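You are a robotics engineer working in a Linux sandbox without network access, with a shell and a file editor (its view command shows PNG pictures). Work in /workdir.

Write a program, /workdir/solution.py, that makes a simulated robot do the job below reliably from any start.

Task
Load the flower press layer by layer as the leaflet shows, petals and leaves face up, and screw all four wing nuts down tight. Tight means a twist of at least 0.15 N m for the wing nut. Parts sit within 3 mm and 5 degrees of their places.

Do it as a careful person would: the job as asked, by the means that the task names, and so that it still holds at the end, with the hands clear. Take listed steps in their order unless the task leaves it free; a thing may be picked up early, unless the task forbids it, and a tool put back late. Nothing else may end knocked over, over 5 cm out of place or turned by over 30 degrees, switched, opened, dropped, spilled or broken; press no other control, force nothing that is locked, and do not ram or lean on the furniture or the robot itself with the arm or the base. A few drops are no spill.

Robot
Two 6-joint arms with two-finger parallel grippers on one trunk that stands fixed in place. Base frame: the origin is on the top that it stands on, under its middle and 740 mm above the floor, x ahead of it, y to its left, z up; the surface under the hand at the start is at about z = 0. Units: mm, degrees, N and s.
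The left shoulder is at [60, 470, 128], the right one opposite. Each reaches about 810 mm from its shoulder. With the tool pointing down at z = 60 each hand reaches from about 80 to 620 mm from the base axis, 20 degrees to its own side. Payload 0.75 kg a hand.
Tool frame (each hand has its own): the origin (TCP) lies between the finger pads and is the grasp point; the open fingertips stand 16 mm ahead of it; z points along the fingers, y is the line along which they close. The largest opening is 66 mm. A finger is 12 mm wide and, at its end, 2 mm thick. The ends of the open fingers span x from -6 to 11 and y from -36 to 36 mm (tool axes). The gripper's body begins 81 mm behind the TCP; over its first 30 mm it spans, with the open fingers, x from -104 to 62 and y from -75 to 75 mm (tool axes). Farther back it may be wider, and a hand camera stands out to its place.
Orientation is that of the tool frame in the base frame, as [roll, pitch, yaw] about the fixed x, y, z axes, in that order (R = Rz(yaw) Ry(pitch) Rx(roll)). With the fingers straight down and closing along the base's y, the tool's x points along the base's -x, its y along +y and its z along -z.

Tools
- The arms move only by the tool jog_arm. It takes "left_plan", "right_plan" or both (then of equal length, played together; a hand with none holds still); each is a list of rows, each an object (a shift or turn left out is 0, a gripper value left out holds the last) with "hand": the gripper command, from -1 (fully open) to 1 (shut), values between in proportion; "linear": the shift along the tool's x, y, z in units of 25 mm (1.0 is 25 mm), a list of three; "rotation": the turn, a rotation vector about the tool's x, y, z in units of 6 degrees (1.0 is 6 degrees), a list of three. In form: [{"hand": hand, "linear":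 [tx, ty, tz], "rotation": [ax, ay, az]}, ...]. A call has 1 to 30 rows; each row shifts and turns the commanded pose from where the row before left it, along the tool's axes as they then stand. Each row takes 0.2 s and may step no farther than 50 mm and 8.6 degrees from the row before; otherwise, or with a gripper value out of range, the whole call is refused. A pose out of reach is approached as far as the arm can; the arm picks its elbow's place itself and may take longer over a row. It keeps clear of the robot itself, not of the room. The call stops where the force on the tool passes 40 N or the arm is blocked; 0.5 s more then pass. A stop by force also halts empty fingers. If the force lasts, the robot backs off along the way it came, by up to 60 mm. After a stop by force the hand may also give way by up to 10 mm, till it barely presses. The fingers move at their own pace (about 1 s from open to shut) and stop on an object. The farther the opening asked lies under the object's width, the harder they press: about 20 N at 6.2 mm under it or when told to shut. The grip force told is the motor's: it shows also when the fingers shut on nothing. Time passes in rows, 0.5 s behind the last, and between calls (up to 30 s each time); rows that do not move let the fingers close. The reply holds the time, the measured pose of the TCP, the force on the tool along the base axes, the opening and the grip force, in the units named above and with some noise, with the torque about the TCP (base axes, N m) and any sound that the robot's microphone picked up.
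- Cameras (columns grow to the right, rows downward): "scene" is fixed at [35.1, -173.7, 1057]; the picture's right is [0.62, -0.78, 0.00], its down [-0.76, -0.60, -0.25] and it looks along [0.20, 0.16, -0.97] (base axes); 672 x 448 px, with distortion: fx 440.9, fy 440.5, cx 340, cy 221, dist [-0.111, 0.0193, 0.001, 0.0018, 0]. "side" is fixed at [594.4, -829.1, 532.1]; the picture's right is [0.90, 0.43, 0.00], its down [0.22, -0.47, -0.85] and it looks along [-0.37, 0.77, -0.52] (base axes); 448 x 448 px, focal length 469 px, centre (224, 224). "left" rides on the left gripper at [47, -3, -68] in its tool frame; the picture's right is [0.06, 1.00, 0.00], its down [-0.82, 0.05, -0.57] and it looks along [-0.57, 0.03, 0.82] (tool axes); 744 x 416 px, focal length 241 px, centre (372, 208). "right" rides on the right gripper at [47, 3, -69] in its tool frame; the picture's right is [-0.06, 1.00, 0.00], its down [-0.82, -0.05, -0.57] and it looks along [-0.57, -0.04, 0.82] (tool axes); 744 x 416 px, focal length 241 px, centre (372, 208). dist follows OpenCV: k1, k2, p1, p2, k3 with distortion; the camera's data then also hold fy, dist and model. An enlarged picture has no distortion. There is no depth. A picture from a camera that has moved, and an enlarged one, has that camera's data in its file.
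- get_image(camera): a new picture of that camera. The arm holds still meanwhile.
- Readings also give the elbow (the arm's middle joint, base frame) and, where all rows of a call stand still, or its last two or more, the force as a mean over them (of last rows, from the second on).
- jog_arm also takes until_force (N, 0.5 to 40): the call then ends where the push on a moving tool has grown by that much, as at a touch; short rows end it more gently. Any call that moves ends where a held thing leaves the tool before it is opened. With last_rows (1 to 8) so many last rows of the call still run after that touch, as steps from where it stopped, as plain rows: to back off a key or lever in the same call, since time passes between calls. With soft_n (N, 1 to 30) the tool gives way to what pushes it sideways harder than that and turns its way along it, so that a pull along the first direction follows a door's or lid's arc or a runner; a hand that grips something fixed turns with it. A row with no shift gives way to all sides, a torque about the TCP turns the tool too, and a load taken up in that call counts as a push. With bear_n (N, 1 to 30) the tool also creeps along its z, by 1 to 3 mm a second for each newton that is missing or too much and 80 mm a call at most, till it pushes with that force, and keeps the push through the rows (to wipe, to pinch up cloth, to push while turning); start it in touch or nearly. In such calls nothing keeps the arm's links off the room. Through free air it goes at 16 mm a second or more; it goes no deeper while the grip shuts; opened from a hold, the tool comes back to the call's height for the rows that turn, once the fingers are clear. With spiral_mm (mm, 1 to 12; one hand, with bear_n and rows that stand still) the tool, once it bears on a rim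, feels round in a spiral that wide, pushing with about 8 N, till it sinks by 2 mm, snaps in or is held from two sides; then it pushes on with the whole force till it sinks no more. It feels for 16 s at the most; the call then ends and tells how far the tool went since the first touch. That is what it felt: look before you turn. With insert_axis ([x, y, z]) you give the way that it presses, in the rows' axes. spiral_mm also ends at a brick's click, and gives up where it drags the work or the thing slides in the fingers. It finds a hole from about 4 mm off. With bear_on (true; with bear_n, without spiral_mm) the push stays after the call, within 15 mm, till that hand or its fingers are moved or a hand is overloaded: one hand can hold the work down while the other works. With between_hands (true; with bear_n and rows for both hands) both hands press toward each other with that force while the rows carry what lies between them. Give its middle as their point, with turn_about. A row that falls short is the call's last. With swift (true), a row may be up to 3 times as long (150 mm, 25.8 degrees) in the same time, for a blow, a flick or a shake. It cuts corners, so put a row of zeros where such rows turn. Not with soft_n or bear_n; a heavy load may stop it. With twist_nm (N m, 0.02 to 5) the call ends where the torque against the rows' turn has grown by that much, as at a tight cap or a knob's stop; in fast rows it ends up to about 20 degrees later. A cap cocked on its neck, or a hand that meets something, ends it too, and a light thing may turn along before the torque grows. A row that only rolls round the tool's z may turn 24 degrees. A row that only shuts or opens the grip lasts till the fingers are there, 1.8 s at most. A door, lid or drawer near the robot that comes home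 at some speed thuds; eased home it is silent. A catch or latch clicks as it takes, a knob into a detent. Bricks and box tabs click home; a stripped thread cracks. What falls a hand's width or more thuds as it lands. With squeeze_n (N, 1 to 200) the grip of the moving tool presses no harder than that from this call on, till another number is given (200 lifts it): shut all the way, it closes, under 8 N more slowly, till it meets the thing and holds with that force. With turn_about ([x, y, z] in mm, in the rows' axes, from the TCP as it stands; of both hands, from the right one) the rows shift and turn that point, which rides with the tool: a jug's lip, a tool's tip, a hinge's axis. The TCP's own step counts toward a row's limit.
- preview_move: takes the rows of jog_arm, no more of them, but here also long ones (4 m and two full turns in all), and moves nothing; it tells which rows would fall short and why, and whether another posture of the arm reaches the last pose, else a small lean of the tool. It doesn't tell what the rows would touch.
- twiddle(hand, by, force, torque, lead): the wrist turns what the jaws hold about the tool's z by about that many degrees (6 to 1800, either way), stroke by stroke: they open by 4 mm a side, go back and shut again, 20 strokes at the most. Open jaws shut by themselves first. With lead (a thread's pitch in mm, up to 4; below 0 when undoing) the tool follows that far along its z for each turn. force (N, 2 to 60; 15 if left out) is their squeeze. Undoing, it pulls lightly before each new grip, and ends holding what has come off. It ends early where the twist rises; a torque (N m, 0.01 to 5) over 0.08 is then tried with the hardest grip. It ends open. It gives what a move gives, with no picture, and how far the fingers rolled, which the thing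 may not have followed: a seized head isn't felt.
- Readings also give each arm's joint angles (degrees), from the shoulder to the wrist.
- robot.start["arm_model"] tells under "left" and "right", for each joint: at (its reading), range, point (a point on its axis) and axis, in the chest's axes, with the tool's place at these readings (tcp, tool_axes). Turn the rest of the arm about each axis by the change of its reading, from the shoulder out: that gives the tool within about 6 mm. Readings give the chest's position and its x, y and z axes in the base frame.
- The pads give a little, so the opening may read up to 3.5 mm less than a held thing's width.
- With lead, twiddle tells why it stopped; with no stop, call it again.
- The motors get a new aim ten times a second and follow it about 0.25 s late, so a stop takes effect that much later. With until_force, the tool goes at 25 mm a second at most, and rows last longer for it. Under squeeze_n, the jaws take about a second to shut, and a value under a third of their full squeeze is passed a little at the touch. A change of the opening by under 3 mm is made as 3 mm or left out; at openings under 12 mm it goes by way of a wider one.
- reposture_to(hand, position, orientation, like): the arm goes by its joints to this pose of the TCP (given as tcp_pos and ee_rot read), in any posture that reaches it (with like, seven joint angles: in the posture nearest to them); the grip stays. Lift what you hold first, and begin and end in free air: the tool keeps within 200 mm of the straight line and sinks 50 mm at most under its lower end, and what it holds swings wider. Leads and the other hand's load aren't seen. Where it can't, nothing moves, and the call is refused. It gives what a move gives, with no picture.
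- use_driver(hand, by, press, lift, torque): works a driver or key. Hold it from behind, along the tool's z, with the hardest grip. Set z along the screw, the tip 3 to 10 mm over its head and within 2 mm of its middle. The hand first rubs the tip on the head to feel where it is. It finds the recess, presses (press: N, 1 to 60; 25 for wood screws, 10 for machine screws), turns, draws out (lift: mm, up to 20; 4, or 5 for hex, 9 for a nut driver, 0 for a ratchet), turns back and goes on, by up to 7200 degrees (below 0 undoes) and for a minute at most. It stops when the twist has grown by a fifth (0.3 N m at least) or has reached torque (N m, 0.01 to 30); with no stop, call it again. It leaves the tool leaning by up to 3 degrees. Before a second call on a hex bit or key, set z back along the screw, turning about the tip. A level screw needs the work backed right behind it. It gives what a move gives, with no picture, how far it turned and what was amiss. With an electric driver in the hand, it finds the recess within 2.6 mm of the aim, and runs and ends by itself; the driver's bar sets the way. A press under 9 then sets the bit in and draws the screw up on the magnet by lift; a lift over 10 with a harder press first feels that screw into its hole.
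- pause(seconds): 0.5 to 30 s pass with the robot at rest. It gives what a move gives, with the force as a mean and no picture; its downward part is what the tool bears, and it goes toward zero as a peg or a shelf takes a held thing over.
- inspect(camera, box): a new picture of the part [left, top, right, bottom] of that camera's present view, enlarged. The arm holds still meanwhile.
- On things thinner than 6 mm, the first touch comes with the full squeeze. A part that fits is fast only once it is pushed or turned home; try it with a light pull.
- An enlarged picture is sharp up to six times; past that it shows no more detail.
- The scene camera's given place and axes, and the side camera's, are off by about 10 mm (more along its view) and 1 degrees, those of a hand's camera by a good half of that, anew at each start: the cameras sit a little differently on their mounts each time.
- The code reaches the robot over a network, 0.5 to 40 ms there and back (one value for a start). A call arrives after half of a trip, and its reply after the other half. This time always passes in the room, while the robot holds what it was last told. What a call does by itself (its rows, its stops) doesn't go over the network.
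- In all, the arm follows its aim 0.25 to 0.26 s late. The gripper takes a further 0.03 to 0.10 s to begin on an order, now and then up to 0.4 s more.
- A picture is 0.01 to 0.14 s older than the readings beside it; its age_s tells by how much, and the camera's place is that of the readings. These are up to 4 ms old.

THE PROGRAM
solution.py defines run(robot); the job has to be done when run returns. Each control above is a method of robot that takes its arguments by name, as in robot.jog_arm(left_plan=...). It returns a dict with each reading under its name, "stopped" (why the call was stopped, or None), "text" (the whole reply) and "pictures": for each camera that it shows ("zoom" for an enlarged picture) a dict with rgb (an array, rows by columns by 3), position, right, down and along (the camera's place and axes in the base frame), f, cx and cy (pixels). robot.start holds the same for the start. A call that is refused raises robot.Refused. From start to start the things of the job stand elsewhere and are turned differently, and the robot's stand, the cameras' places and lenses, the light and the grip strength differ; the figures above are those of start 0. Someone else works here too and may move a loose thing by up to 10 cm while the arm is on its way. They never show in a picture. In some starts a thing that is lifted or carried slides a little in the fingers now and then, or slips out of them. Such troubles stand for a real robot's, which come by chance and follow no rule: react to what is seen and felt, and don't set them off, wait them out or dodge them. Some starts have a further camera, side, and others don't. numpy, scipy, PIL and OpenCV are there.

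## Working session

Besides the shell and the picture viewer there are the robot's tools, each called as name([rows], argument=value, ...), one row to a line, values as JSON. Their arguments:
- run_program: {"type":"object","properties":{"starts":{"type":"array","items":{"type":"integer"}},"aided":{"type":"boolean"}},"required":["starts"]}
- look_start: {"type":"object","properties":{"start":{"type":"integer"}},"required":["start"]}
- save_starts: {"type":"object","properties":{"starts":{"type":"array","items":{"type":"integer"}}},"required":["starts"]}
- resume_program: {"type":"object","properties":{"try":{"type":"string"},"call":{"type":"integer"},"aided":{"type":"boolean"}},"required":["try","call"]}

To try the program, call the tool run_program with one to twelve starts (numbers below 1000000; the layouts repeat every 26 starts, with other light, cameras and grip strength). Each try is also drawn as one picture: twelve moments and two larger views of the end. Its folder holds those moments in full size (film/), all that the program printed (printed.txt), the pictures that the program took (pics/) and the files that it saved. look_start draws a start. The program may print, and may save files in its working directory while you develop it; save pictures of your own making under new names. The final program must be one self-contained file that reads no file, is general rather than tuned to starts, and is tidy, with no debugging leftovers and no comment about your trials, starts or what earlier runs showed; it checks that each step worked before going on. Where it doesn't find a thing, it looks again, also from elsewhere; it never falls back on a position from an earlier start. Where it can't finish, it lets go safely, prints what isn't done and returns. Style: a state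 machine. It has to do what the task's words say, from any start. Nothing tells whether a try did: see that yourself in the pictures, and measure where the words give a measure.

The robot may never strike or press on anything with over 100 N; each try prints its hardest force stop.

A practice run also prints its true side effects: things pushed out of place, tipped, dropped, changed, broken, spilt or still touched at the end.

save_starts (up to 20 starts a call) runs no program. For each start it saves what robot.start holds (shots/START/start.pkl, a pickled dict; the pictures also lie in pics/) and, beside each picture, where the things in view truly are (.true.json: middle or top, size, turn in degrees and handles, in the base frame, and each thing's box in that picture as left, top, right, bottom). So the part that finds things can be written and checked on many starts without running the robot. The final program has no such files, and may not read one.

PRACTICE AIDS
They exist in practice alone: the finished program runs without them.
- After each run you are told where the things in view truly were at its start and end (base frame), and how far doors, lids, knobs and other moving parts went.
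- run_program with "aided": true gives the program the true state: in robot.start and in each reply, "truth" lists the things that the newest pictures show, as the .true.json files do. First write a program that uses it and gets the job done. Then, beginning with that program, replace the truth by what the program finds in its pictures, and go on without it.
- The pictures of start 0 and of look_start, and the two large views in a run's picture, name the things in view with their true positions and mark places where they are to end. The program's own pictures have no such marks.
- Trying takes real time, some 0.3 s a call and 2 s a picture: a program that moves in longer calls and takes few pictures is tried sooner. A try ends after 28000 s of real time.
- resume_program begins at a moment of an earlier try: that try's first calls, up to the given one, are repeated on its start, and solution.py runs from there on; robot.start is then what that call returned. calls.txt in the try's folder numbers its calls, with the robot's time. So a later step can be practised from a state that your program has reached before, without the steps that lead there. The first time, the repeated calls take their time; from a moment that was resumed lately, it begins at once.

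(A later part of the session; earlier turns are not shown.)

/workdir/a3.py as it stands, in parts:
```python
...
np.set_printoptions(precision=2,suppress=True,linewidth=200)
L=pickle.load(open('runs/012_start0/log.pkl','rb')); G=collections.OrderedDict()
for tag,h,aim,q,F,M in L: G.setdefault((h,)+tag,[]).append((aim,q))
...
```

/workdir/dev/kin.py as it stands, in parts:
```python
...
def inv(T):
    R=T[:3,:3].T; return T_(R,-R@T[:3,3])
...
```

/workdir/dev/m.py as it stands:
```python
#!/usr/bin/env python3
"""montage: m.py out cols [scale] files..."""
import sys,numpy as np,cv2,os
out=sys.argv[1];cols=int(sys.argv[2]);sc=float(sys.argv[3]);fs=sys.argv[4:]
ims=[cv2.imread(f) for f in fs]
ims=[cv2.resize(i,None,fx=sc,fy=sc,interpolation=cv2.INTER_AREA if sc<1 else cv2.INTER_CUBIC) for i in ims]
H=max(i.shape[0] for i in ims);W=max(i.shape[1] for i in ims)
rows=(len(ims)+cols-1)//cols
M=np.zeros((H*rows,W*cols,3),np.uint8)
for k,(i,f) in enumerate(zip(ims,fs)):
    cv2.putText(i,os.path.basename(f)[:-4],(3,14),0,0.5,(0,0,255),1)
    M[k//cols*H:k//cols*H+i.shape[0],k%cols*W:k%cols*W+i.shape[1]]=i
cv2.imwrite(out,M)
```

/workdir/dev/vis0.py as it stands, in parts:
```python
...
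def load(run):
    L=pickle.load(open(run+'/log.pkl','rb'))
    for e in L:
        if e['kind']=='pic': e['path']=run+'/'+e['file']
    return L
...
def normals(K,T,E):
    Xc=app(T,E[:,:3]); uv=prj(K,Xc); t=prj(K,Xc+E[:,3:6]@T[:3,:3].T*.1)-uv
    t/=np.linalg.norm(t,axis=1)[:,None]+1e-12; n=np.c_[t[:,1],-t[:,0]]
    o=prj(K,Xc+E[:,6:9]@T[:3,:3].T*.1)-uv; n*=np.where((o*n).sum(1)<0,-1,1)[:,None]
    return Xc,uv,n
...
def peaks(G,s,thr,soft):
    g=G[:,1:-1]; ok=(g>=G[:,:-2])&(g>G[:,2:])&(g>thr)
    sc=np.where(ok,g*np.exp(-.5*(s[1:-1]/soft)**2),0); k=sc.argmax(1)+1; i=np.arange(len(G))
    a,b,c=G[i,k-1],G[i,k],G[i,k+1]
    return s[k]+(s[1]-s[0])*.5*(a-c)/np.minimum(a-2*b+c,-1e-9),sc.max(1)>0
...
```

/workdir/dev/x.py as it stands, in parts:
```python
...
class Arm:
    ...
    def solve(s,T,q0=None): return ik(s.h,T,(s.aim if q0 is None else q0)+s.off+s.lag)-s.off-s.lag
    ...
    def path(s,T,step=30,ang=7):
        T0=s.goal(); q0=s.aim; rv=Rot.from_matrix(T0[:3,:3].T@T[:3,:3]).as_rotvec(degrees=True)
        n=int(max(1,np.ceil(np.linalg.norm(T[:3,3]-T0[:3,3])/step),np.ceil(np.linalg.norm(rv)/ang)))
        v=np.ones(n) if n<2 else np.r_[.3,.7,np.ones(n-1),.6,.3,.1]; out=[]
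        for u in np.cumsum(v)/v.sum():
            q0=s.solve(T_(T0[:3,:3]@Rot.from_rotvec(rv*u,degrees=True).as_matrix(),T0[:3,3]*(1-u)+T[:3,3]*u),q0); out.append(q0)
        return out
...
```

resume_program(try="014_start0", call=33, aided=true)

```text
start 0: the program ran to its end; ended at 74 s after 14 calls; force stops 0; side effects: press slats is still touched; press card is still touched; picture: runs/015_start0/film.png
truly, at the start (base frame, mm): press base middle [299.0, -99.0, 37.0], turned -4.0 degrees; press card middle [181.0, 56.0, 18.0], turned 9.0 degrees; blotter middle [338.0, 177.0, 17.0], turned 9.0 degrees; press card middle [165.0, 144.0, 18.0], turned 11.0 degrees; blotter middle [305.0, 354.0, 17.0], turned 12.0 degrees; press card middle [148.0, 233.0, 18.0], turned 12.0 degrees; blotter middle [354.0, 88.0, 17.0], turned 12.0 degrees; press card middle [132.0, 321.0, 18.0], turned 9.0 degrees; press pad middle [321.0, 265.0, 19.0], turned 11.0 degrees; top board middle [465.0, -259.0, 19.0], turned -82.0 degrees; collar middle [464.0, -47.0, 5.0], turned -123.0 degrees; collar middle [186.0, -185.0, 5.0], turned -80.0 degrees; collar middle [292.0, -318.0, 5.0], turned -16.0 degrees; collar middle [274.0, -276.0, 5.0], turned -7.0 degrees; wing nut middle [129.0, -61.0, 7.0], turned 88.0 degrees; wing nut middle [191.0, -244.0, 7.0], turned -99.0 degrees
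truly, at the end (base frame, mm): press base middle [295.0, -77.0, 37.0], turned -25.0 degrees; press card middle [182.0, 43.0, 36.0], turned 10.0 degrees; blotter middle [337.0, 181.0, 17.0], turned 8.0 degrees; press card middle [164.0, 150.0, 18.0], turned 10.0 degrees; blotter middle [306.0, 358.0, 17.0], turned 11.0 degrees; press card middle [148.0, 239.0, 18.0], turned 11.0 degrees; blotter middle [353.0, 92.0, 17.0], turned 11.0 degrees; press card middle [133.0, 327.0, 18.0], turned 9.0 degrees; press pad middle [322.0, 269.0, 19.0], turned 10.0 degrees; top board middle [465.0, -259.0, 19.0], turned -82.0 degrees; collar middle [464.0, -47.0, 5.0], turned -123.0 degrees; collar middle [186.0, -185.0, 5.0], turned -80.0 degrees; collar middle [292.0, -318.0, 5.0], turned -16.0 degrees; collar middle [274.0, -276.0, 5.0], turned -7.0 degrees; wing nut middle [129.0, -61.0, 7.0], turned 88.0 degrees; wing nut middle [191.0, -244.0, 7.0], turned -99.0 degrees
start          t=64.8 p [180.9  56.1  29.6] aim [180.4  57.6  25.8] F [ 0.7 -1.4  2.8] M [15. 15.  3.] gap 66.0 grip 0.0 []
   pic 1 left [('press card', [183.0, 47.0, 28.0], 10.0, 44, [6.0, 50.0])]
   pic 2 side [('press card', [183.0, 47.0, 28.0], 10.0, 44, [6.0, 50.0])]
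gap 61         t=65.8 p [180.6  56.   28.9] aim [180.4  57.6  25.8] F [ 1.1 -3.1  3.8] M [12. 13.  0.] gap 60.8 grip 0.2 []

   pic 3 left [('press card', [182.0, 47.0, 31.0], 11.0, 54, [6.0, 56.0])]
   pic 4 side [('press card', [182.0, 47.0, 31.0], 11.0, 54, [6.0, 56.0])]
gap 57         t=67.0 p [180.6  55.8  28.8] aim [180.4  57.6  25.8] F [ 0.2 -1.1  4.2] M [3. 5. 3.] gap 58.0 grip 0.4 []

   pic 5 left [('press card', [182.0, 46.0, 33.0], 11.0, 59, [6.0, 59.0])]
   pic 6 side [('press card', [182.0, 46.0, 33.0], 11.0, 59, [6.0, 59.0])]
gap 52         t=68.0 p [179.9  57.   27.4] aim [180.4  57.6  25.8] F [ 0.4 -1.1  3.1] M [14. 15.  2.] gap 52.2 grip 0.2 []

   pic 7 left [('press card', [184.0, 37.0, 36.0], 11.0, 90, [6.0, 66.0])]
   pic 8 side [('press card', [184.0, 37.0, 36.0], 11.0, 90, [6.0, 66.0])]
gap 0          t=73.6 p [179.2  56.2  27.4] aim [180.4  57.6  25.8] F [-0.4  2.3  2.5] M [-19.   2.   0.] gap 39.0 grip 3.6 []
6.7]
right_elbow: [43.0, -480.1, 433.1]
left joints allow a turn about the tool's z of: [250.0, -90.0]
chest position: [0.1, 0.1, 128.1]
chest axes: [[1.0, 0.0, 0.0], [0.0, 1.0, 0.0], [0.0, 0.0, 1.0]]
   pic 9 left [('press card', [182.0, 43.0, 36.0], 10.0, 90, [6.0, 66.0])]
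   pic 10 side [('press card', [182.0, 43.0, 36.0], 10.0, 90, [6.0, 66.0])]
```

```bash
cd /workdir; d=$(ls -d runs/* | tail -1); echo $d; python dev/m.py v/a.png 4 0.45 $d/i0*.png
```

```text
runs/015_start0
```

View /workdir/v/a.png

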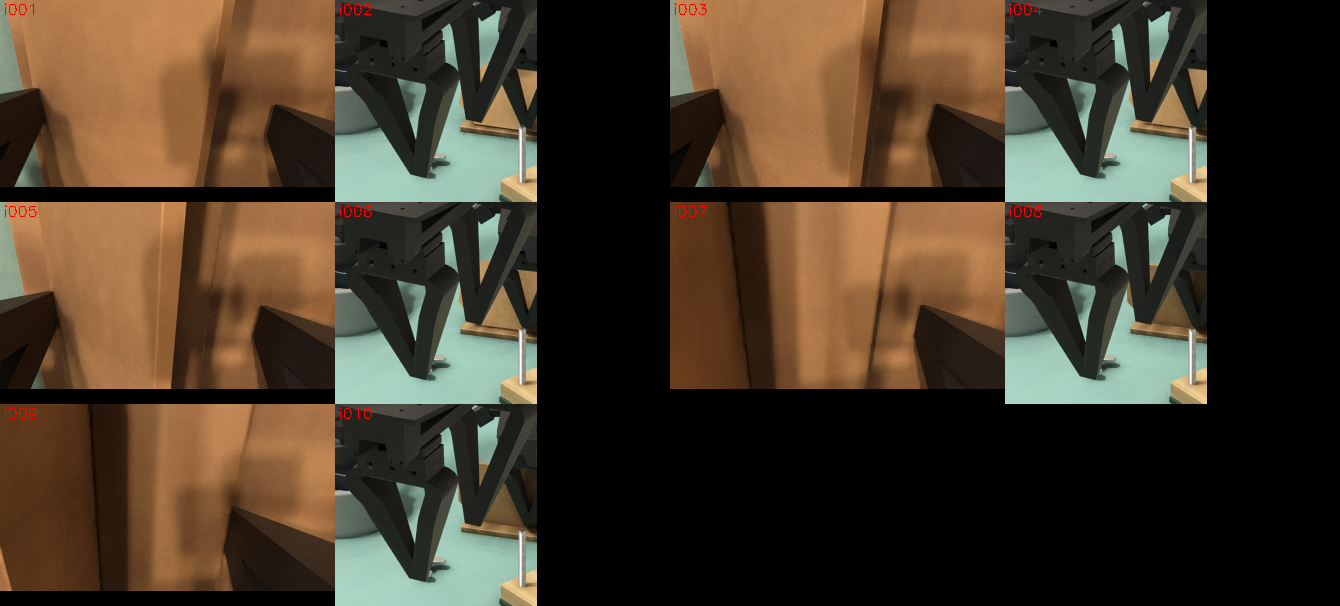

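```bash
cd /workdir; python - <<'E'
import sys; sys.path.insert(0,'dev')
from vis0 import *
L=load('runs/006_start0')
fs=[]
for e in L:
    if e.get('tag')=='finger': print(e['file'],e['cam'],e[e['cam']+'_finger_gap'],e['pic']['f'],e['pic']['cx'],e['pic']['cy'])
E
cat t4.py | head -30; python dev/m.py v/a.png 2 0.9 runs/006_start0/i00{1,2,5,6}.png
```

```text
i002.png right 66.0 240.7 372.0 208.0
i003.png right 66.0 893.9 372.0 401.1
i004.png right 45.0 240.7 372.0 208.0
i005.png right 45.0 893.9 372.0 401.1
i006.png right 25.0 240.7 372.0 208.0
i007.png right 25.0 893.9 372.0 401.1
i008.png right 10.0 240.7 372.0 208.0
i009.png right 10.0 893.9 372.0 401.1
i010.png right 0.0 240.7 372.0 208.0
i011.png right 0.0 893.9 372.0 401.1
i060.png left 66.0 240.7 372.0 208.0
i061.png left 66.0 893.9 372.0 401.1
i062.png left 45.0 240.7 372.0 208.0
i063.png left 45.0 893.9 372.0 401.1
i064.png left 25.0 240.7 372.0 208.0
i065.png left 25.0 893.9 372.0 401.1
i066.png left 10.0 240.7 372.0 208.0
i067.png left 10.0 893.9 372.0 401.1
i068.png left 0.0 240.7 372.0 208.0
i069.png left 0.0 893.9 372.0 401.1
import sys; sys.path.insert(0,'dev')
from vis0 import *
from scipy.optimize import least_squares
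np.set_printoptions(precision=2,suppress=True,linewidth=200)
D=pickle.load(open('v/fits.pkl','rb'))
CAM={'left':T_(Rot.from_euler('ZYX',[86.57,0,-35.1],degrees=True).as_matrix(),[47.1,-3,-67.8]),'right':T_(Rot.from_euler('ZYX',[93.42,0,-35.1],degrees=True).as_matrix(),[47.4,2.6,-68.1])}
def grav(h,q):
    T,a,p=frames(h,q)
    pts=[(p[1]+p[2])/2,(p[2]+p[3])/2,p[3]+(T[:3,3]-p[3])*.45+T[:3,0]*-10]; m=[.8,.7,.9]; upto=[2,4,6]
    tau=np.zeros(6)
    for P,mm,u in zip(pts,m,upto):
        for j in range(u): tau[j]+=a[j]@np.cross(P-p[j],[0,0,-9.8*mm])/1000
    return tau
for run in ['runs/006_start0','runs/006_start8','runs/006_start9']:
  for h in('right','left'):
    d=[x for x in D if x[0]==run and x[1]['cam']==h and x[3] is not None]
    e=d[0][1]; t=[x for x in e['truth'] if x['name']=='press base'][0]; B=T_(rz(t['yaw']),[*t['centre'][:2],0])
    Cg=[inv(pose_of(x[1],h))@cam_of(x[1]['pic']) for x in d]
    Cm=Cg[0]@expm(np.mean([logm(inv(Cg[0])@c) for c in Cg],0))
    Q=[ik(h,cam_of(x[1]['pic'])@inv(Cm),q_of(x[1],h)) for x in d]
    Gv=[grav(h,q) for q in Q]
    SGN=[np.clip((ik(h,x[1]['cmd'][h],q)-q)/.25,-1,1) for x,q in zip(d,Q)]
    def res(x,mode):
        out=[]
        for q,g,dd,sg in zip(Q,Gv,d,SGN):
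            qq=q+x[:6]+x[15:21]*g*(mode>0)+x[21:27]*sg*(mode>1)
            C=fk(h,qq)@Cm@expm(x[6:12]*[1,1,1,.01745,.01745,.01745]); Bx=B@T_(rz(x[14]),[x[12],x[13],0])
            out+=list(logm(inv(dd[3])@inv(C)@Bx)*[1,1,1,57.3*3,57.3*3,57.3*3])
        return np.r_[out,x[:6]/10,x[6:9]/10,x[9:12]/1,x[12:15]*2,x[15:]/10]
    print(run,h,len(d),'camnoise',np.std([logm(inv(Cm)@c) for c in Cg],0)*[1,1,1,57.3,57.3,57.3],Cm[:3,3])
```

View /workdir/v/a.png

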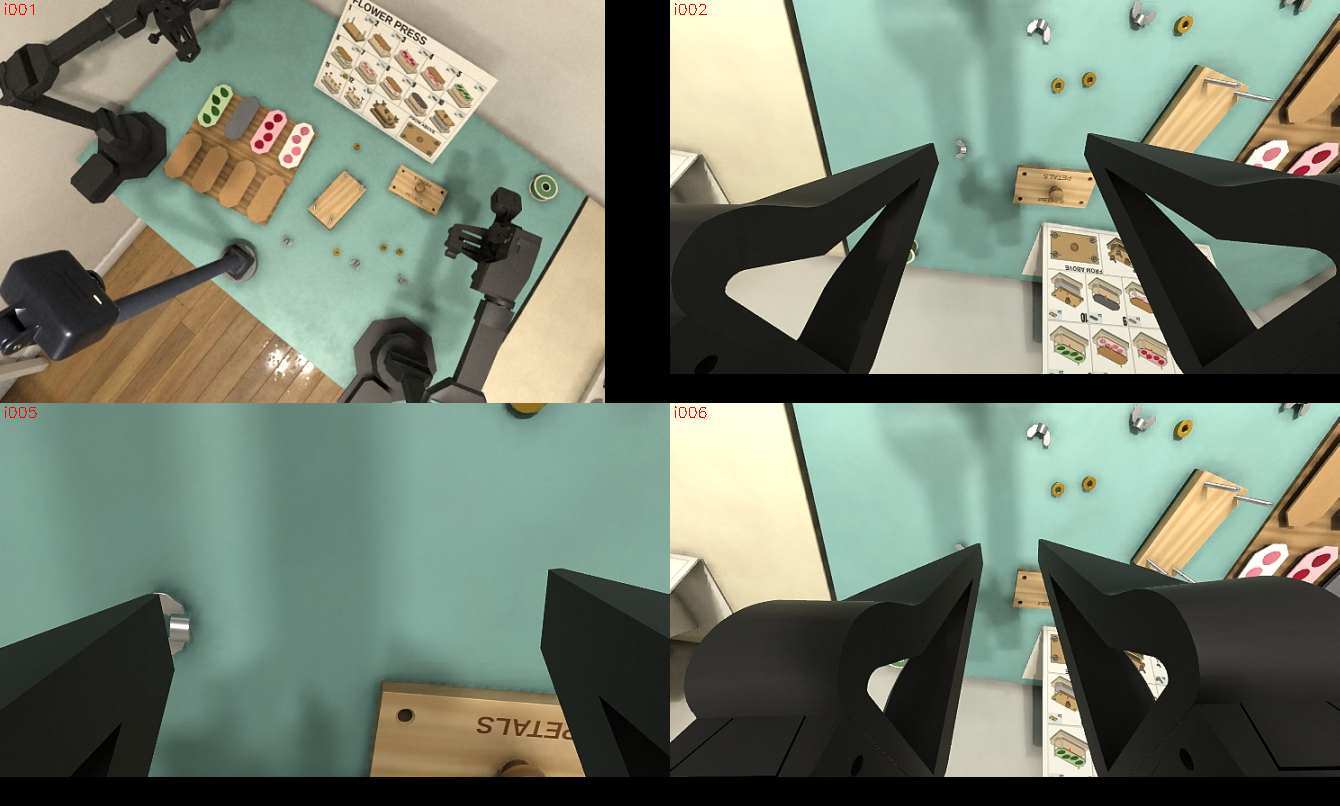

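```bash
cd /workdir; mkdir -p src; cat > src/a_geometry.py <<'E'
import itertools

import cv2
import numpy as np
from scipy.spatial import ConvexHull
from scipy.spatial.transform import Rotation

cv2.setNumThreads(1)

# ---------------------------------------------------------------------------
# Geometry. Poses are 4 x 4 matrices; lengths are in mm, angles in degrees.
# A twist is a shift followed by a rotation vector in radians.
# ---------------------------------------------------------------------------
UP = np.array([0.0, 0.0, 1.0])
DEG = np.pi / 180


def turn(axis, angle):
    """The pose that turns by an angle about the x (0), y (1) or z (2) axis."""
    c, s = np.cos(angle * DEG), np.sin(angle * DEG)
    i, j = (axis + 1) % 3, (axis + 2) % 3
    pose = np.eye(4)
    pose[i, i], pose[i, j], pose[j, i], pose[j, j] = c, -s, s, c
    return pose


def shift(x=0.0, y=0.0, z=0.0):
    pose = np.eye(4)
    pose[:3, 3] = x, y, z
    return pose


def level(x, y, z, yaw):
    """The pose of a thing that stands level."""
    return shift(x, y, z) @ turn(2, yaw)


def inverse(pose):
    result = np.eye(4)
    result[:3, :3] = pose[:3, :3].T
    result[:3, 3] = -pose[:3, 3] @ pose[:3, :3]
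    return result


def carry(pose, points):
    return np.asarray(points, float) @ pose[:3, :3].T + pose[:3, 3]


def from_twist(twist):
    pose = shift(*twist[:3])
    pose[:3, :3] = cv2.Rodrigues(np.array(twist[3:], float))[0]
    return pose


def to_twist(pose):
    return np.r_[pose[:3, 3], Rotation.from_matrix(pose[:3, :3]).as_rotvec()]


def adjoint(pose):
    """Takes twists from a frame's own axes to those in which its pose is given."""
    axes = pose[:3, :3]
    return np.block([[axes, np.cross(pose[:3, 3], axes.T).T], [np.zeros((3, 3)), axes]])


def yaw_of(pose):
    return np.arctan2(pose[1, 0], pose[0, 0]) / DEG


def tilt_of(pose):
    return np.arccos(np.clip(pose[2, 2], -1, 1)) / DEG


def wrap(angle, period=360.0):
    return (angle + period / 2) % period - period / 2


def apart(a, b):
    """The horizontal distance between two poses or points."""
    a, b = (p[:2, 3] if np.ndim(p) == 2 else np.asarray(p)[:2] for p in (a, b))
    return np.hypot(*(a - b))


def pointing_down(yaw, lean=0.0):
    """A tool orientation. The camera is on the side opposite to the yaw, and a
    positive lean takes the wrist to that side too."""
    return turn(2, yaw) @ turn(1, 180 - lean)


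def rectangle(a, b):
    return np.array([(a, -b), (a, b), (-a, b), (-a, -b)], float)


def circle(radius, count=32):
    angles = np.arange(count) * 2 * np.pi / count
    return radius * np.c_[np.cos(angles), np.sin(angles)]


def at_height(outline, z):
    return np.c_[outline, np.full(len(outline), z)]


class Solid:
    """A convex body, given by its outlines at several heights."""

    def __init__(self, *layers, place=np.eye(4)):
        corners = carry(place, np.vstack([at_height(*layer) for layer in layers]))
        hull = ConvexHull(corners)
        self.corners = corners[hull.vertices]
        self.planes = np.unique(hull.equations.round(5), axis=0)

    def hides(self, eye, points, margin):
        """Tells for each point whether the body, grown by a margin, lies before it."""
        near = self.planes[:, :3] @ eye + self.planes[:, 3] - margin
        far = points @ self.planes[:, :3].T + self.planes[:, 3] - margin
        crossing = near / np.where(near == far, 1e-9, near - far)
        enter = np.where((near > 0) & (far <= 0), crossing, 0).max(1)
        leave = np.where((near <= 0) & (far > 0), crossing, 1).min(1)
        return (enter < leave) & ~((near > 0) & (far > 0)).any(1)


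def prism(outline, bottom, top, place=np.eye(4)):
    return Solid((outline, bottom), (outline, top), place=place)


class Shape:
    """What a camera sees of a thing: the outlines of its convex solids, and
    rims (outline, height), which show from above."""

    def __init__(self, solids, rims=()):
        self.solids = solids
        self.rims = [at_height(*rim) for rim in rims]
        self.corners = np.vstack([solid.corners for solid in solids])

    def hides(self, eye, points, margin):
        return np.any([solid.hides(eye, points, margin) for solid in self.solids], axis=0)
E
cat > src/b_things.py <<'E'


# ---------------------------------------------------------------------------
# The parts of the press. Each has its origin under its middle.
# ---------------------------------------------------------------------------
STUDS = rectangle(62, 28)
STUD_TOP = 73.0
BASE_TOP = 22.0
BOARD_THICKNESS = 12.0
COLLAR_HEIGHT = 9.0
PLANK = rectangle(75, 41)
SHEET = np.array([(73, -11), (73, 11), (54, 30), (-54, 30),
                  (-73, 11), (-73, -11), (-54, -30), (54, -30)], float)
WING = np.array([(6.8, 2.8), (11, 4.5), (16, 11.3), (16.5, 16.2), (14, 19), (9.2, 18.1), (5.2, 9.4)])


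def studs(bottom):
    return [Solid((circle(3, 16), bottom), (circle(3, 16), STUD_TOP - 1.7), (circle(2.05, 16), STUD_TOP),
                  place=shift(*stud)) for stud in STUDS]


BASE = Shape([prism(rectangle(76, 42), 0, 8.5), prism(PLANK, 8.5, BASE_TOP)] + studs(BASE_TOP),
             [(PLANK, BASE_TOP)])
BOARD = Shape([prism(PLANK, 0, BOARD_THICKNESS),
               Solid((circle(8), 19), (circle(13), 23), (circle(13), 34), (circle(9), 38))],
              [(PLANK, BOARD_THICKNESS)] + [(circle(3.7) + stud, BOARD_THICKNESS - 1.3) for stud in STUDS])
COLLAR = Shape([prism(circle(9), 0, COLLAR_HEIGHT)], [(circle(9), COLLAR_HEIGHT), (circle(4.5), COLLAR_HEIGHT)])
NUT = Shape([prism(circle(6.8), 0, 9)]
            + [prism(WING, -1.75, 1.75, turn(2, side) @ turn(0, 90)) for side in (0, 180)])


def sheet(thickness):
    return Shape([prism(SHEET, 0, thickness)], [(SHEET, thickness)])
E
cat > src/c_shot.py <<'E'


# ---------------------------------------------------------------------------
# Fitting a shape to the edges in a picture
# ---------------------------------------------------------------------------
class Shot:
    """A picture of a hand camera, with the joint readings at which it was taken."""

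    def __init__(self, picture, joints, gap):
        self.rgb = np.asarray(picture["rgb"])
        self.focal = picture["f"]
        self.middle = np.array([picture["cx"], picture["cy"]]) - 0.5
        self.joints, self.gap = joints, gap
        self.colours = np.log(cv2.GaussianBlur(self.rgb.astype(np.float32), (0, 0), 0.8) + 12)
        self.camera = np.eye(4)
        self.blockers = []

    def pixels(self, points):
        """Where points, given in the camera's frame, show."""
        return points[:, :2] / np.maximum(points[:, 2:], 1) * self.focal + self.middle

    def shows(self, points, border=3):
        """Tells which points, given in the camera's frame, are in plain view."""
        pixels = self.pixels(points)
        seen = (points[:, 2] > 10) & (pixels > border).all(1) & (pixels < np.flip(self.rgb.shape[:2]) - border).all(1)
        for shape, view, margin in self.blockers:
            back = inverse(view)
            seen[seen] = ~shape.hides(back[:3, 3], carry(back, points[seen]), margin)
        return seen

    def sample(self, pixels):
        return cv2.remap(self.colours, pixels.astype(np.float32), None, cv2.INTER_LINEAR,
                         borderMode=cv2.BORDER_REPLICATE)


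class Edges:
    """Points along the visible edges of a shape in a given view (its pose in
    the camera's frame), and how strong an edge the picture has across each."""

    def __init__(self, shot, shape, view, reach, warm):
        self.shot = shot
        eye = inverse(view)[:3, 3]
        loops = [solid.corners[cv2.convexHull(shot.pixels(carry(view, solid.corners)).astype(np.float32),
                                              returnPoints=False)[:, 0]] for solid in shape.solids]
        outer = sum(map(len, loops))
        loops += [rim for rim in shape.rims if eye[2] > rim[0, 2]]
        first, last = np.vstack(loops), np.vstack([np.roll(loop, -1, axis=0) for loop in loops])
        spans = shot.pixels(carry(view, last)) - shot.pixels(carry(view, first))
        lengths = np.linalg.norm(spans, axis=1) + 1e-9
        ends = np.cumsum(np.minimum(lengths, 2000))
        along = np.arange(1, ends[-1], max(4, ends[-1] / 700))
        piece = np.searchsorted(ends, along)
        part = (ends[piece] - along) / np.minimum(lengths, 2000)[piece]
        points = last[piece] + (first - last)[piece] * part[:, None]
        seen = shot.shows(carry(view, points))
        seen[seen] = ~shape.hides(eye, points[seen], -0.25)
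        if warm:
            seen &= piece < outer
        self.points = points[seen]
        tangents = (spans / lengths[:, None])[piece[seen]]
        self.normals = np.c_[tangents[:, 1], -tangents[:, 0]]
        self.start = shot.pixels(carry(view, self.points))
        if len(self.points) < 12:
            return
        self.step = max(0.5, reach / 40)
        self.offsets = np.arange(-reach, reach + 1e-6, self.step)
        across = self.start[:, None] + self.normals[:, None] * self.offsets[:, None]
        colours = sum(shot.sample(across + tangents[:, None] * k) for k in (-1.5, 0, 1.5)) / 3
        slope = np.gradient(colours, axis=1) / min(self.step, 1.5)
        strength = np.maximum(slope[..., 1] - slope[..., 0], 0) * 2 if warm else np.linalg.norm(slope, axis=2)
        self.strength = strength / (strength + 0.06)
        before, here, after = strength[:, :-2], strength[:, 1:-1], strength[:, 2:]
        self.peaks = np.where((here >= before) & (here > after) & (here > 0.012), self.strength[:, 1:-1], 0)
        self.places = self.offsets[1:-1] + self.step / 2 * np.clip(
            (before - after) / np.minimum(before - 2 * here + after, -1e-9), -1, 1)

    def slopes(self, view):
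        """How far each point moves across its edge for a twist of the shape."""
        points = carry(view, self.points)
        depth = points[:, 2:]
        pull = np.c_[self.normals / depth, -(self.normals * points[:, :2]).sum(1, keepdims=True) / depth ** 2]
        pull = self.shot.focal * pull @ view[:3, :3]
        return np.c_[pull, np.cross(self.points, pull)]

    def misses(self, view, doubt):
        """The way from each point to the likeliest edge, and that edge's strength."""
        moved = ((self.shot.pixels(carry(view, self.points)) - self.start) * self.normals).sum(1)
        ways = self.places - moved[:, None]
        likely = self.peaks * np.exp(-0.5 * (ways / doubt) ** 2)
        best = np.arange(len(ways)), likely.argmax(1)
        return ways[best], np.where(likely[best] > 1e-6, self.peaks[best], 0)

    def search(self, view, twists, blur):
        """The twist, out of many, that lays the points on the strongest edges."""
        size = 2 * int(blur / self.step) + 1
        strength = cv2.blur(cv2.dilate(self.peaks, np.ones((1, size))), (size, 1))
        index = np.rint((twists @ self.slopes(view).T - self.offsets[1]) / self.step).astype(int)
        return twists[strength[np.arange(len(strength)), np.clip(index, 0, strength.shape[1] - 1)].mean(1).argmax()]


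class Fit:
    """A shape's pose in a picture. The guess may be off by a slack (mm) along
    the table and by a slack_yaw about the vertical; beyond that, its doubt
    (mm along and across the table, degrees of tilt and of yaw) holds it."""

    def __init__(self, shot, shape, guess, slack=3.0, slack_yaw=3.0, doubt=(3, 1, 0.5, 3), warm=False):
        self.shot, self.score, self.count = shot, 0.0, 0
        self.view = self.guess = inverse(shot.camera) @ guess
        scale = shot.focal / max(self.view[2, 3], 30)
        size = np.linalg.norm(shape.corners[:, :2], axis=1).max()
        to_own = np.kron(np.eye(2), guess[:3, :3].T)
        spread = np.array(doubt)[[0, 0, 1, 2, 2, 3]] * [1, 1, 1, DEG, DEG, DEG]
        self.prior = to_own @ np.diag(spread ** -2.0) @ to_own.T
        if slack:
            swing = slack_yaw * DEG * size
            edges = Edges(shot, shape, self.view, (1.4 * slack + swing + 1) * scale, warm)
            if len(edges.points) < 12:
                return
            pitch = max(slack / 8, 0.7 / scale)
            steps = np.arange(-slack, slack + pitch / 2, pitch)
            yaws = np.linspace(-slack_yaw, slack_yaw, 2 * min(int(swing / pitch), 6) + 1) if swing > pitch else [0]
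            twists = np.array(list(itertools.product(steps, steps, [0], [0], [0], np.multiply(yaws, DEG)))) @ to_own.T
            self.view = self.guess = self.view @ from_twist(edges.search(self.view, twists, 0.6 * pitch * scale))
            self.refine(shape, max(3, (pitch + 0.4 * doubt[1] + 0.5 * spread[3] * size) * scale), warm)
        for width in (max(3, 0.7 * scale), 2):
            self.refine(shape, width, False)

    def refine(self, shape, width, warm):
        edges = Edges(self.shot, shape, self.view, 2.5 * width + 1, warm)
        self.score, self.count = 0.0, len(edges.points)
        if self.count < 12:
            return
        for doubt in np.geomspace(width, max(1, width / 4), 6):
            ways, strength = edges.misses(self.view, doubt)
            slopes = edges.slopes(self.view)
            weights = strength / (1 + (ways / doubt) ** 2) ** 2 / (3 * doubt ** 2)
            self.information = slopes.T @ (slopes * weights[:, None])
            pull = slopes.T @ (weights * ways) + self.prior @ to_twist(inverse(self.view) @ self.guess)
            self.view = self.view @ from_twist(np.linalg.solve(self.information + self.prior, pull))
        ways, strength = edges.misses(self.view, 1.5)
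        near = max(1.2, 0.25 * self.shot.focal / self.view[2, 3])
        self.hits = (abs(ways) < near) & (strength > 0.25)
        self.score, self.edges, self.ways = self.hits.mean(), edges, ways

    @property
    def pose(self):
        return self.shot.camera @ self.view
E
cat > dev/ov.py <<'E'
import pickle,glob,os,json,sys,time
np.set_printoptions(precision=2,suppress=True,linewidth=200)
def overlay(fit,extra=None,text=''):
    im=np.ascontiguousarray(fit.shot.rgb[...,::-1]).copy()
    if fit.count>=12:
        for p,o in zip(fit.shot.pixels(carry(fit.view,fit.edges.points)),fit.hits): cv2.circle(im,tuple(np.round(p*16).astype(int)),14,(0,255,0) if o else (0,0,255),-1,cv2.LINE_AA,4)
    cv2.putText(im,f'{text} s={fit.score:.2f} n={fit.count}',(3,410),0,.6,(255,0,255),2)
    return im
def montage(ims,cols=3,sc=.6,out='v/a.png'):
    ims=[cv2.resize(i,None,fx=sc,fy=sc,interpolation=cv2.INTER_AREA) for i in ims]; ims+=[ims[0]*0]*(-len(ims)%cols)
    cv2.imwrite(out,np.vstack([np.hstack(ims[i:i+cols]) for i in range(0,len(ims),cols)]))
def camera_of(p):
    T=shift(*p['position']); T[:3,:3]=Rotation.from_matrix(np.c_[p['right'],p['down'],p['along']]).as_matrix(); return T
def oldlog(run):
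    L=pickle.load(open(run+'/log.pkl','rb'))
    for e in L:
        if e['kind']=='pic': e['pic']['rgb']=cv2.imread(run+'/'+e['file'])[...,::-1]
    return L
def D(t): return t*[1,1,1,1/DEG,1/DEG,1/DEG]
E
cat > dev/f1.py <<'E'
ims=[];S=[]
for run in ['runs/006_start0','runs/006_start8','runs/006_start9']:
    L=oldlog(run); t=[x for x in L[0]['truth'] if x['name']=='press base'][0]; B=level(*t['centre'][:2],0,t['yaw']); sc=[]
    for e in L:
        if e.get('tag')!='zoom': continue
        s=Shot(e['pic'],None,66); s.camera=camera_of(e['pic']); t0=time.time()
        f=Fit(s,BASE,B,30,8,(20,10,4,8),True); f=Fit(s,BASE,f.pose,4,2,(20,10,4,8)); sc.append(f.score)
        if len(sc)%9==0: ims.append(overlay(f))
    print(np.array(sc),time.time()-t0)
montage(ims[:9])
E
cat src/[abc]_*.py dev/ov.py dev/f1.py > tmp.py; python tmp.py
```

```text
[0.93 0.98 0.98 0.85 0.55 0.83 0.93 0.96 0.59 0.86 0.63 0.99 0.93 0.94 0.88 0.81 0.97 0.91 0.98 0.99 0.98 0.99 0.97 0.97 0.9  0.94 0.88 0.88 0.94 0.82 0.98 0.98 0.89 0.9  0.96 0.89 0.89 0.92 0.97
 0.98 0.91 0.98 0.89 0.95 0.98 0.88 0.81 0.9 ] 0.06083965301513672
[0.74 0.98 0.96 0.82 0.82 0.97 0.84 0.98 0.77 0.9  0.92 0.83 0.96 0.87 0.97 0.99 0.88 0.96 0.96 0.97 0.84 0.96 0.82 0.77 0.84 0.88 0.92 0.94 0.99 0.98 0.98 0.79 0.96 0.95 0.93 0.82 0.99 0.95 0.85
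 0.97 0.92 0.81 0.97 0.96 0.93 0.77 0.97 0.99] 0.03527379035949707
[0.89 0.95 0.88 0.49 0.76 0.8  0.88 0.94 0.89 0.96 0.9  0.74 0.99 0.84 0.94 0.96 0.58 0.91 0.76 0.98 0.86 0.9  0.97 0.86 0.87 0.97 0.93 0.78 0.98 0.59 0.98 0.97 0.9  0.96 0.76 0.82 0.95 0.94 0.97
 0.9  0.93 0.91 0.86 0.94 0.98 0.91 0.9  0.98] 0.041534423828125
```

View /workdir/v/a.png

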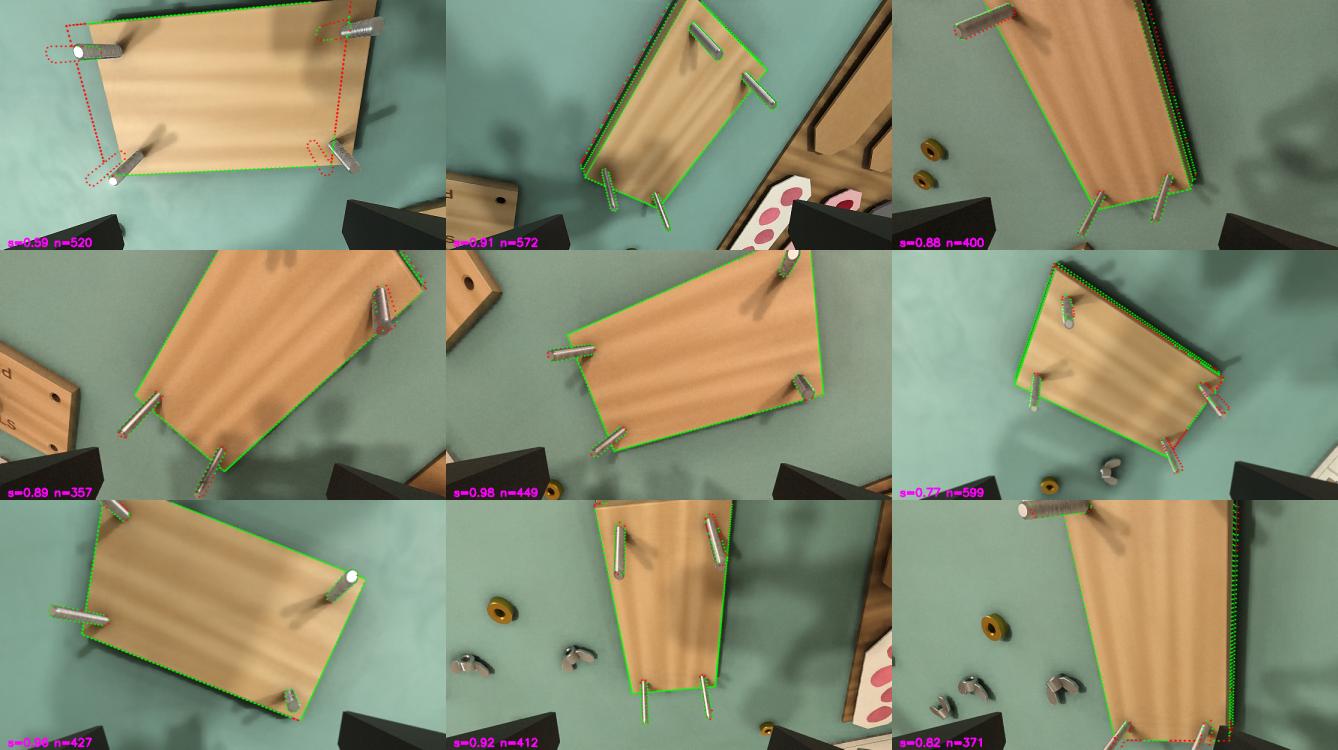

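```bash
cd /workdir; python - <<'E'
import pickle,numpy as np
for s in range(0,26,5):
    st=pickle.load(open(f'shots/{s}/start.pkl','rb')); print(s,st['chest position'],st['chest axes'][0],st['pictures']['right']['f'],st['pictures']['left']['f'],st['pictures']['left']['rgb'].shape,st['arm_model']['right']['joints'][0] if 'joints' in st['arm_model']['right'] else str(st['arm_model']['right'])[:200])
E
cat > src/d_kin.py <<'E'


# ---------------------------------------------------------------------------
# The arms' kinematics, and their calibration on the press base and the fingers
# ---------------------------------------------------------------------------
SHOULDERS = {"left": np.array([60, 470, 128.1]), "right": np.array([60, -470, 128.1])}
SENSES = {"left": np.array([-1, 1, 1, -1, 1, -1]), "right": np.ones(6)}
JOINT_AXES = (2, 1, 1, 0, 1, 0)
LINKS = (np.eye(4), shift(60, 0, 300) @ turn(1, -90), shift(300), np.eye(4), np.eye(4), shift(199.8) @ turn(1, 90))
JOINT_LOW = np.array([-170, -100, 32, -170, -100, -168])
JOINT_HIGH = np.array([170, 66, 174, 170, 122, 168])


def forward(side, joints):
    """The tool's pose, and the twist (base frame) that a degree of each joint gives."""
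    pose = shift(*SHOULDERS[side])
    axes, points = np.empty((6, 3)), np.empty((6, 3))
    for k, (axis, sense, link) in enumerate(zip(JOINT_AXES, SENSES[side], LINKS)):
        axes[k], points[k] = pose[:3, axis] * sense * DEG, pose[:3, 3]
        pose = pose @ turn(axis, joints[k] * sense) @ link
    return pose, np.hstack([np.cross(points, axes), axes]).T


def backward(side, tool):
    """The joint angles for a tool pose, with the elbow up; None if it is too far."""
    wrist = tool[:3, 3] - 199.8 * tool[:3, 2] - SHOULDERS[side]
    upper, fore, far = np.hypot(60, 300), 300, np.linalg.norm(wrist)
    if not 50 < far < upper + fore:
        return None
    offset = np.arctan2(60, 300) / DEG
    waist = np.arctan2(wrist[1], wrist[0]) / DEG
    lift = np.arccos((upper ** 2 + far ** 2 - fore ** 2) / (2 * upper * far)) + np.arcsin(wrist[2] / far)
    shoulder = 90 - lift / DEG - offset
    elbow = np.arccos((far ** 2 - upper ** 2 - fore ** 2) / (2 * upper * fore)) / DEG + offset
    rest = (turn(1, 90 - shoulder - elbow) @ turn(2, -waist) @ tool @ turn(1, -90))[:3, :3]
    roll = np.arctan2(rest[1, 0], -rest[2, 0]) / DEG
    pitch = np.arccos(np.clip(rest[0, 0], -1, 1)) / DEG
    twist = np.arctan2(rest[0, 1], rest[0, 2]) / DEG
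    return np.array([waist, shoulder, elbow, roll, pitch, twist]) * SENSES[side]


class Body:
    """How an arm truly stands for its joint readings. The errors are those of
    the joints' zeros (6), of their sag (6), of the camera's mount (6) and of
    the arm's foot (3)."""

    SPREAD = np.r_[2, 2, 2, 5, 5, 5, 0.01, 0.4, 0.4, 0.6, 0.6, 0.01, 5, 5, 5, [0.6 * DEG] * 3, 1, 1, 1]

    def __init__(self, side, given_mount):
        self.side, self.given_mount = side, given_mount
        self.errors = np.zeros(21)

    @property
    def mount(self):
        return self.given_mount @ from_twist(self.errors[12:18])

    def levers(self, joints):
        tool, twists = forward(self.side, joints)
        weight = carry(tool, [0, 0, -100])
        return -(twists[2] + np.cross(twists[3:].T, weight)[:, 2]) / DEG / 500

    def true_joints(self, joints):
        return joints + self.errors[:6] + self.errors[6:12] * self.levers(joints)

    def tool(self, joints):
        return shift(*self.errors[18:]) @ forward(self.side, self.true_joints(joints))[0]

    def joints(self, tool):
        """The readings at which the tool truly has this pose; None if it is too far."""
        true = backward(self.side, shift(*-self.errors[18:]) @ tool)
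        if true is None:
            return None
        return 2 * true - self.errors[:6] - self.true_joints(true - self.errors[:6])

    def camera_slopes(self, joints):
        """The camera's pose, and its twist (base frame) for each of the errors."""
        twists = forward(self.side, self.true_joints(joints))[1]
        camera = self.tool(joints) @ self.mount
        return camera, np.hstack([twists, twists * self.levers(joints), adjoint(camera), np.eye(6)[:, :3]])


class Calibration:
    """Finds both arms' errors from views of the fingers and of the base."""

    SHAKE = np.diag([0.25] * 3 + [0.08 * DEG] * 3) ** 2

    def __init__(self, bodies):
        self.bodies = bodies
        self.places = []
        self.views = []

    def new_place(self, pose):
        """The base stands somewhere new."""
        self.places.append(level(pose[0, 3], pose[1, 3], 0, yaw_of(pose)))

    def add(self, body, fit, of_base):
        there = adjoint(inverse(fit.view))
        noise = there @ self.SHAKE @ there.T * (1 if of_base else 0.2)
        weight = np.linalg.solve(np.eye(6) + fit.information @ noise, fit.information)
        self.views.append((body, fit.shot.joints, fit.view, weight, len(self.places) - 1 if of_base else None))
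        self.solve()

    def solve(self):
        size = 21 * len(self.bodies)
        stiffness = np.r_[np.tile(Body.SPREAD, len(self.bodies)) ** -2.0, np.full(3 * len(self.places), 1e-6)]
        for scale in (1e4, 300, 30, 15):
            normal = np.diag(stiffness)
            pull = -stiffness * np.concatenate([body.errors for body in self.bodies] + [np.zeros(3)] * len(self.places))
            self.misfits = []
            for body, joints, view, weight, place in self.views:
                slopes = np.zeros((6, len(stiffness)))
                own = slopes[:, 21 * self.bodies.index(body):][:, :21]
                if place is None:
                    miss = to_twist(body.mount @ view)
                    own[:, 12:18] = -adjoint(body.mount)
                else:
                    camera, twists = body.camera_slopes(joints)
                    miss = to_twist(inverse(self.places[place]) @ camera @ view)
                    own[:] = -adjoint(inverse(self.places[place])) @ twists
                    slopes[[0, 1, 5], size + 3 * place + np.arange(3)] = 1
                self.misfits.append(miss @ weight @ miss)
                weighted = slopes.T @ weight / (1 + self.misfits[-1] / scale)
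                normal += weighted @ slopes
                pull += weighted @ miss
            step = np.linalg.solve(normal, pull)
            for body, change in zip(self.bodies, step[:size].reshape(-1, 21)):
                body.errors += change
            for place, (x, y, yaw) in enumerate(step[size:].reshape(-1, 3)):
                self.places[place] = self.places[place] @ level(x, y, 0, yaw / DEG)
        self.covariance = np.linalg.inv(normal)
E
cat >> dev/ov.py <<'E'
def read_pose(r,h):
    T=shift(*r[h+'_tcp_pos']); T[:3,:3]=Rotation.from_euler('xyz',r[h+'_ee_rot'],degrees=True).as_matrix(); return T
E
cat > dev/f2.py <<'E'
ims=[];ALL=[]
for run in ['runs/006_start0','runs/006_start8','runs/006_start9']:
    L=oldlog(run); t=[x for x in L[0]['truth'] if x['name']=='press base'][0]; B=level(*t['centre'][:2],0,t['yaw'])
    bodies={}
    for h in('left','right'):
        Cg=[inverse(read_pose(e,h))@camera_of(e['pic']) for e in L if e.get('cam')==h]
        tw=np.array([to_twist(inverse(Cg[0])@c) for c in Cg]); bodies[h]=Body(h,Cg[0]@from_twist(tw.mean(0))); print(h,'given noise',D(tw.std(0)))
    cal=Calibration(list(bodies.values())); cal.new_place(B); V=[e for e in L if e.get('tag')=='zoom']
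    for rnd in range(2):
        cal.views=[]; fits=[]
        for e in V:
            b=bodies[e['cam']]; q=backward(b.side,camera_of(e['pic'])@inverse(b.given_mount))
            s=Shot(e['pic'],q,66); s.camera=b.tool(q)@b.mount
            if rnd==0: f=Fit(s,BASE,cal.places[0],30,8,(20,10,4,8),True); f=Fit(s,BASE,f.pose,4,2,(20,10,4,8))
            else: f=Fit(s,BASE,cal.places[0],2,1,(3,3,1,2))
            fits.append((b,f))
        sv=cal.solve; cal.solve=lambda:0
        for b,f in fits:
            if f.score>.8: cal.add(b,f,True)
        cal.solve=sv; cal.solve(); cal.solve()
    print(np.array([f.score for b,f in fits])); print(np.array(cal.misfits).round())
    for h,b in bodies.items(): print(h,b.errors[:6],b.errors[6:12],D(b.errors[12:18]),b.errors[18:])
    print(D(to_twist(inverse(B)@cal.places[0])), 'sd',np.sqrt(np.diag(cal.covariance))[:21])
    ALL.append((run,bodies,cal.places[0],fits,[e for e in L if e.get('tag')=='finger']))
    ims+=[overlay(f) for b,f in fits[3::16]]
montage(ims[:9]); pickle.dump(ALL,open('v/all.pkl','wb'))
E
cat src/[abcd]_*.py dev/ov.py dev/f2.py > tmp.py; python tmp.py
```

```text
0 [0.1, 0.1, 128.1] [1.0, -0.0002, 0.0] 240.7 240.7 (416, 744, 3) {'at': [50.02, 4.29, 0.0, 79.56, -0.05, 96.95, 49.75], 'range': [[-175.0, 175.0], [-104.0, 70.0], [0.0, 0.0], [2.0, 178.0], [-175.0, 175.0], [-105.0, 126.0], [-175.0, 175.0]], 'point': [[60.0, -470.0,
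5 [-0.0, -0.0, 128.0] [1.0, -0.0002, 0.0] 240.7 240.7 (416, 744, 3) {'at': [51.06, 11.25, 0.0, 77.56, -0.08, 92.14, 50.77], 'range': [[-175.0, 175.0], [-104.0, 70.0], [0.0, 0.0], [2.0, 178.0], [-175.0, 175.0], [-105.0, 126.0], [-175.0, 175.0]], 'point': [[60.0, -470.0
10 [0.1, 0.0, 128.0] [1.0, -0.0002, 0.0] 240.7 240.7 (416, 744, 3) {'at': [40.82, 7.53, 0.0, 82.49, 0.01, 90.88, 40.48], 'range': [[-175.0, 175.0], [-104.0, 70.0], [0.0, 0.0], [2.0, 178.0], [-175.0, 175.0], [-105.0, 126.0], [-175.0, 175.0]], 'point': [[60.0, -470.0, 
15 [-0.2, 0.1, 128.0] [1.0, 0.0, 0.0] 240.7 240.7 (416, 744, 3) {'at': [39.51, 2.44, 0.0, 84.01, -0.05, 94.36, 39.23], 'range': [[-175.0, 175.0], [-104.0, 70.0], [0.0, 0.0], [2.0, 178.0], [-175.0, 175.0], [-105.0, 126.0], [-175.0, 175.0]], 'point': [[60.0, -470.0,
20 [-0.2, -0.1, 128.1] [1.0, -0.0002, 0.0] 240.7 240.7 (416, 744, 3) {'at': [63.93, 40.91, 0.0, 29.67, 0.03, 110.45, 63.7], 'range': [[-175.0, 175.0], [-104.0, 70.0], [0.0, 0.0], [2.0, 178.0], [-175.0, 175.0], [-105.0, 126.0], [-175.0, 175.0]], 'point': [[60.0, -470.0,
25 [0.0, 0.1, 127.9] [1.0, -0.0002, 0.0] 240.7 240.7 (416, 744, 3) {'at': [63.17, 34.36, 0.0, 41.38, 0.11, 105.19, 62.92], 'range': [[-175.0, 175.0], [-104.0, 70.0], [0.0, 0.0], [2.0, 178.0], [-175.0, 175.0], [-105.0, 126.0], [-175.0, 175.0]], 'point': [[60.0, -470.0
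left given noise [0.23 0.15 0.14 0.05 0.03 0.02]
right given noise [0.5  0.43 0.31 0.04 0.03 0.03]
[0.96 0.98 0.99 0.98 0.98 0.83 0.94 0.93 0.99 0.86 0.98 0.99 0.93 0.94 0.88 0.81 0.98 0.91 0.98 0.98 0.98 0.99 0.98 0.97 0.91 0.95 0.92 0.94 0.94 0.99 0.98 0.98 0.88 0.97 0.97 0.92 0.9  0.93 0.96
 0.98 0.91 0.98 0.89 0.98 0.97 0.87 0.97 0.91]
[ 3.  3.  5.  8.  5.  1.  7.  5.  4.  5.  1.  6.  1.  6.  6.  6.  1.  2.  2.  3.  1.  2.  1.  6.  1.  2.  2.  1.  2.  1.  2.  3.  1.  6.  7.  1.  2.  2.  1.  2.  3.  5.  2.  7. 36.  7.  5.  2.]
left [ 1.75  0.07  0.55 -4.34 -1.97  0.52] [ 0.    0.03  0.17 -0.53  0.1   0.  ] [ 2.39  3.32  1.24 -0.27 -0.32 -0.3 ] [-0.04 -1.7   0.65]
right [-0.9  -0.51  0.26  1.05  1.58  2.97] [ 0.    0.1  -0.1   0.58 -0.29 -0.  ] [-2.23  3.62 -1.62 -0.35 -0.13 -0.11] [0.04 1.7  0.1 ]
[-1.91 -0.87  0.    0.    0.   -1.1 ] sd [0.11 0.26 0.32 0.05 0.09 0.6  0.01 0.17 0.35 0.47 0.56 0.01 0.5  0.41 0.53 0.   0.01 0.01 1.   0.82 0.79]
left given noise [0.31 0.27 0.21 0.05 0.05 0.04]
right given noise [0.64 0.54 0.41 0.05 0.04 0.03]
[0.9  0.98 0.96 0.82 0.71 0.96 0.84 0.97 0.9  0.91 0.92 0.83 0.95 0.87 0.97 0.99 0.92 0.96 0.96 0.96 0.84 0.97 0.82 0.77 0.83 0.89 0.98 0.95 0.98 0.98 0.99 0.78 0.96 0.95 0.93 0.94 0.99 0.96 0.88
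 0.97 0.92 0.82 0.97 0.96 0.93 0.91 0.97 0.99]
[ 2.  2.  9. 10.  5.  8.  3. 12.  7.  4.  7.  6.  2.  9.  3. 15.  7.  6.  2.  3. 10. 10. 50.  5.  1.  3.  2.  1.  2.  2. 16.  3.  3.  2.  2.  5.  1.  1.  3.  3.  2.  4.  2.  4.  3.]
left [ 0.13 -0.07 -0.17 -0.22 -0.3  -0.43] [ 0.    0.04 -0.29  0.11 -0.29 -0.  ] [ 0.64  1.96 -7.23 -0.03  0.42  0.26] [-0.01  1.42 -0.59]
right [-0.68 -0.8  -0.01  2.77 -0.87  2.47] [ 0.    0.27 -0.25  0.51 -0.45 -0.  ] [ 0.08  0.5   2.72  0.28 -0.03  0.07] [ 0.01 -1.42 -1.42]
[ 1.24  2.64  0.    0.    0.   -0.33] sd [0.12 0.23 0.28 0.04 0.08 0.6  0.01 0.15 0.34 0.46 0.52 0.01 0.55 0.35 0.45 0.   0.01 0.01 1.   0.81 0.73]
left given noise [0.3  0.18 0.14 0.04 0.04 0.03]
right given noise [0.88 0.46 0.42 0.04 0.03 0.03]
[0.89 0.94 0.87 0.96 0.86 1.   0.87 0.97 0.88 0.97 0.9  0.82 0.99 0.79 0.94 0.97 0.99 0.99 0.77 0.98 0.86 0.91 0.98 0.86 0.87 0.86 0.94 0.81 0.98 0.98 0.97 0.96 0.93 0.96 0.98 0.82 0.94 0.99 0.99
 0.9  0.95 0.89 0.87 0.93 0.98 0.97 0.87 0.99]
[  2.   1.   5.   1.   1.   2.   1.   2.   4.   2.   1.   0.   2.   2.   2.   0.   2.   2.   1.   4.   2.   0.   2. 164.   6.  13.   0.   2.   1.   2.   3.   2.   1.   1.   2.   2.   2.   5.   6.
  81.   3.   3.   2.   1.   2.   1.]
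left [-0.85  0.25 -0.07 -0.01  3.53  2.35] [ 0.    0.08 -0.19 -0.32 -0.31 -0.  ] [ 0.09  4.2   4.11 -0.41 -0.36 -0.3 ] [-0.    1.08 -0.08]
right [-0.86 -0.54  0.58  3.85 -1.    3.55] [ 0.    0.08 -0.15 -0.75 -0.07 -0.  ] [-2.71  1.39  3.53  0.8   0.19  0.23] [ 0.   -1.08  0.46]
[2.79 2.96 0.   0.   0.   0.82] sd [0.12 0.28 0.31 0.04 0.09 0.61 0.01 0.18 0.37 0.48 0.53 0.01 0.48 0.38 0.47 0.   0.01 0.01 1.   0.83 0.77]
```

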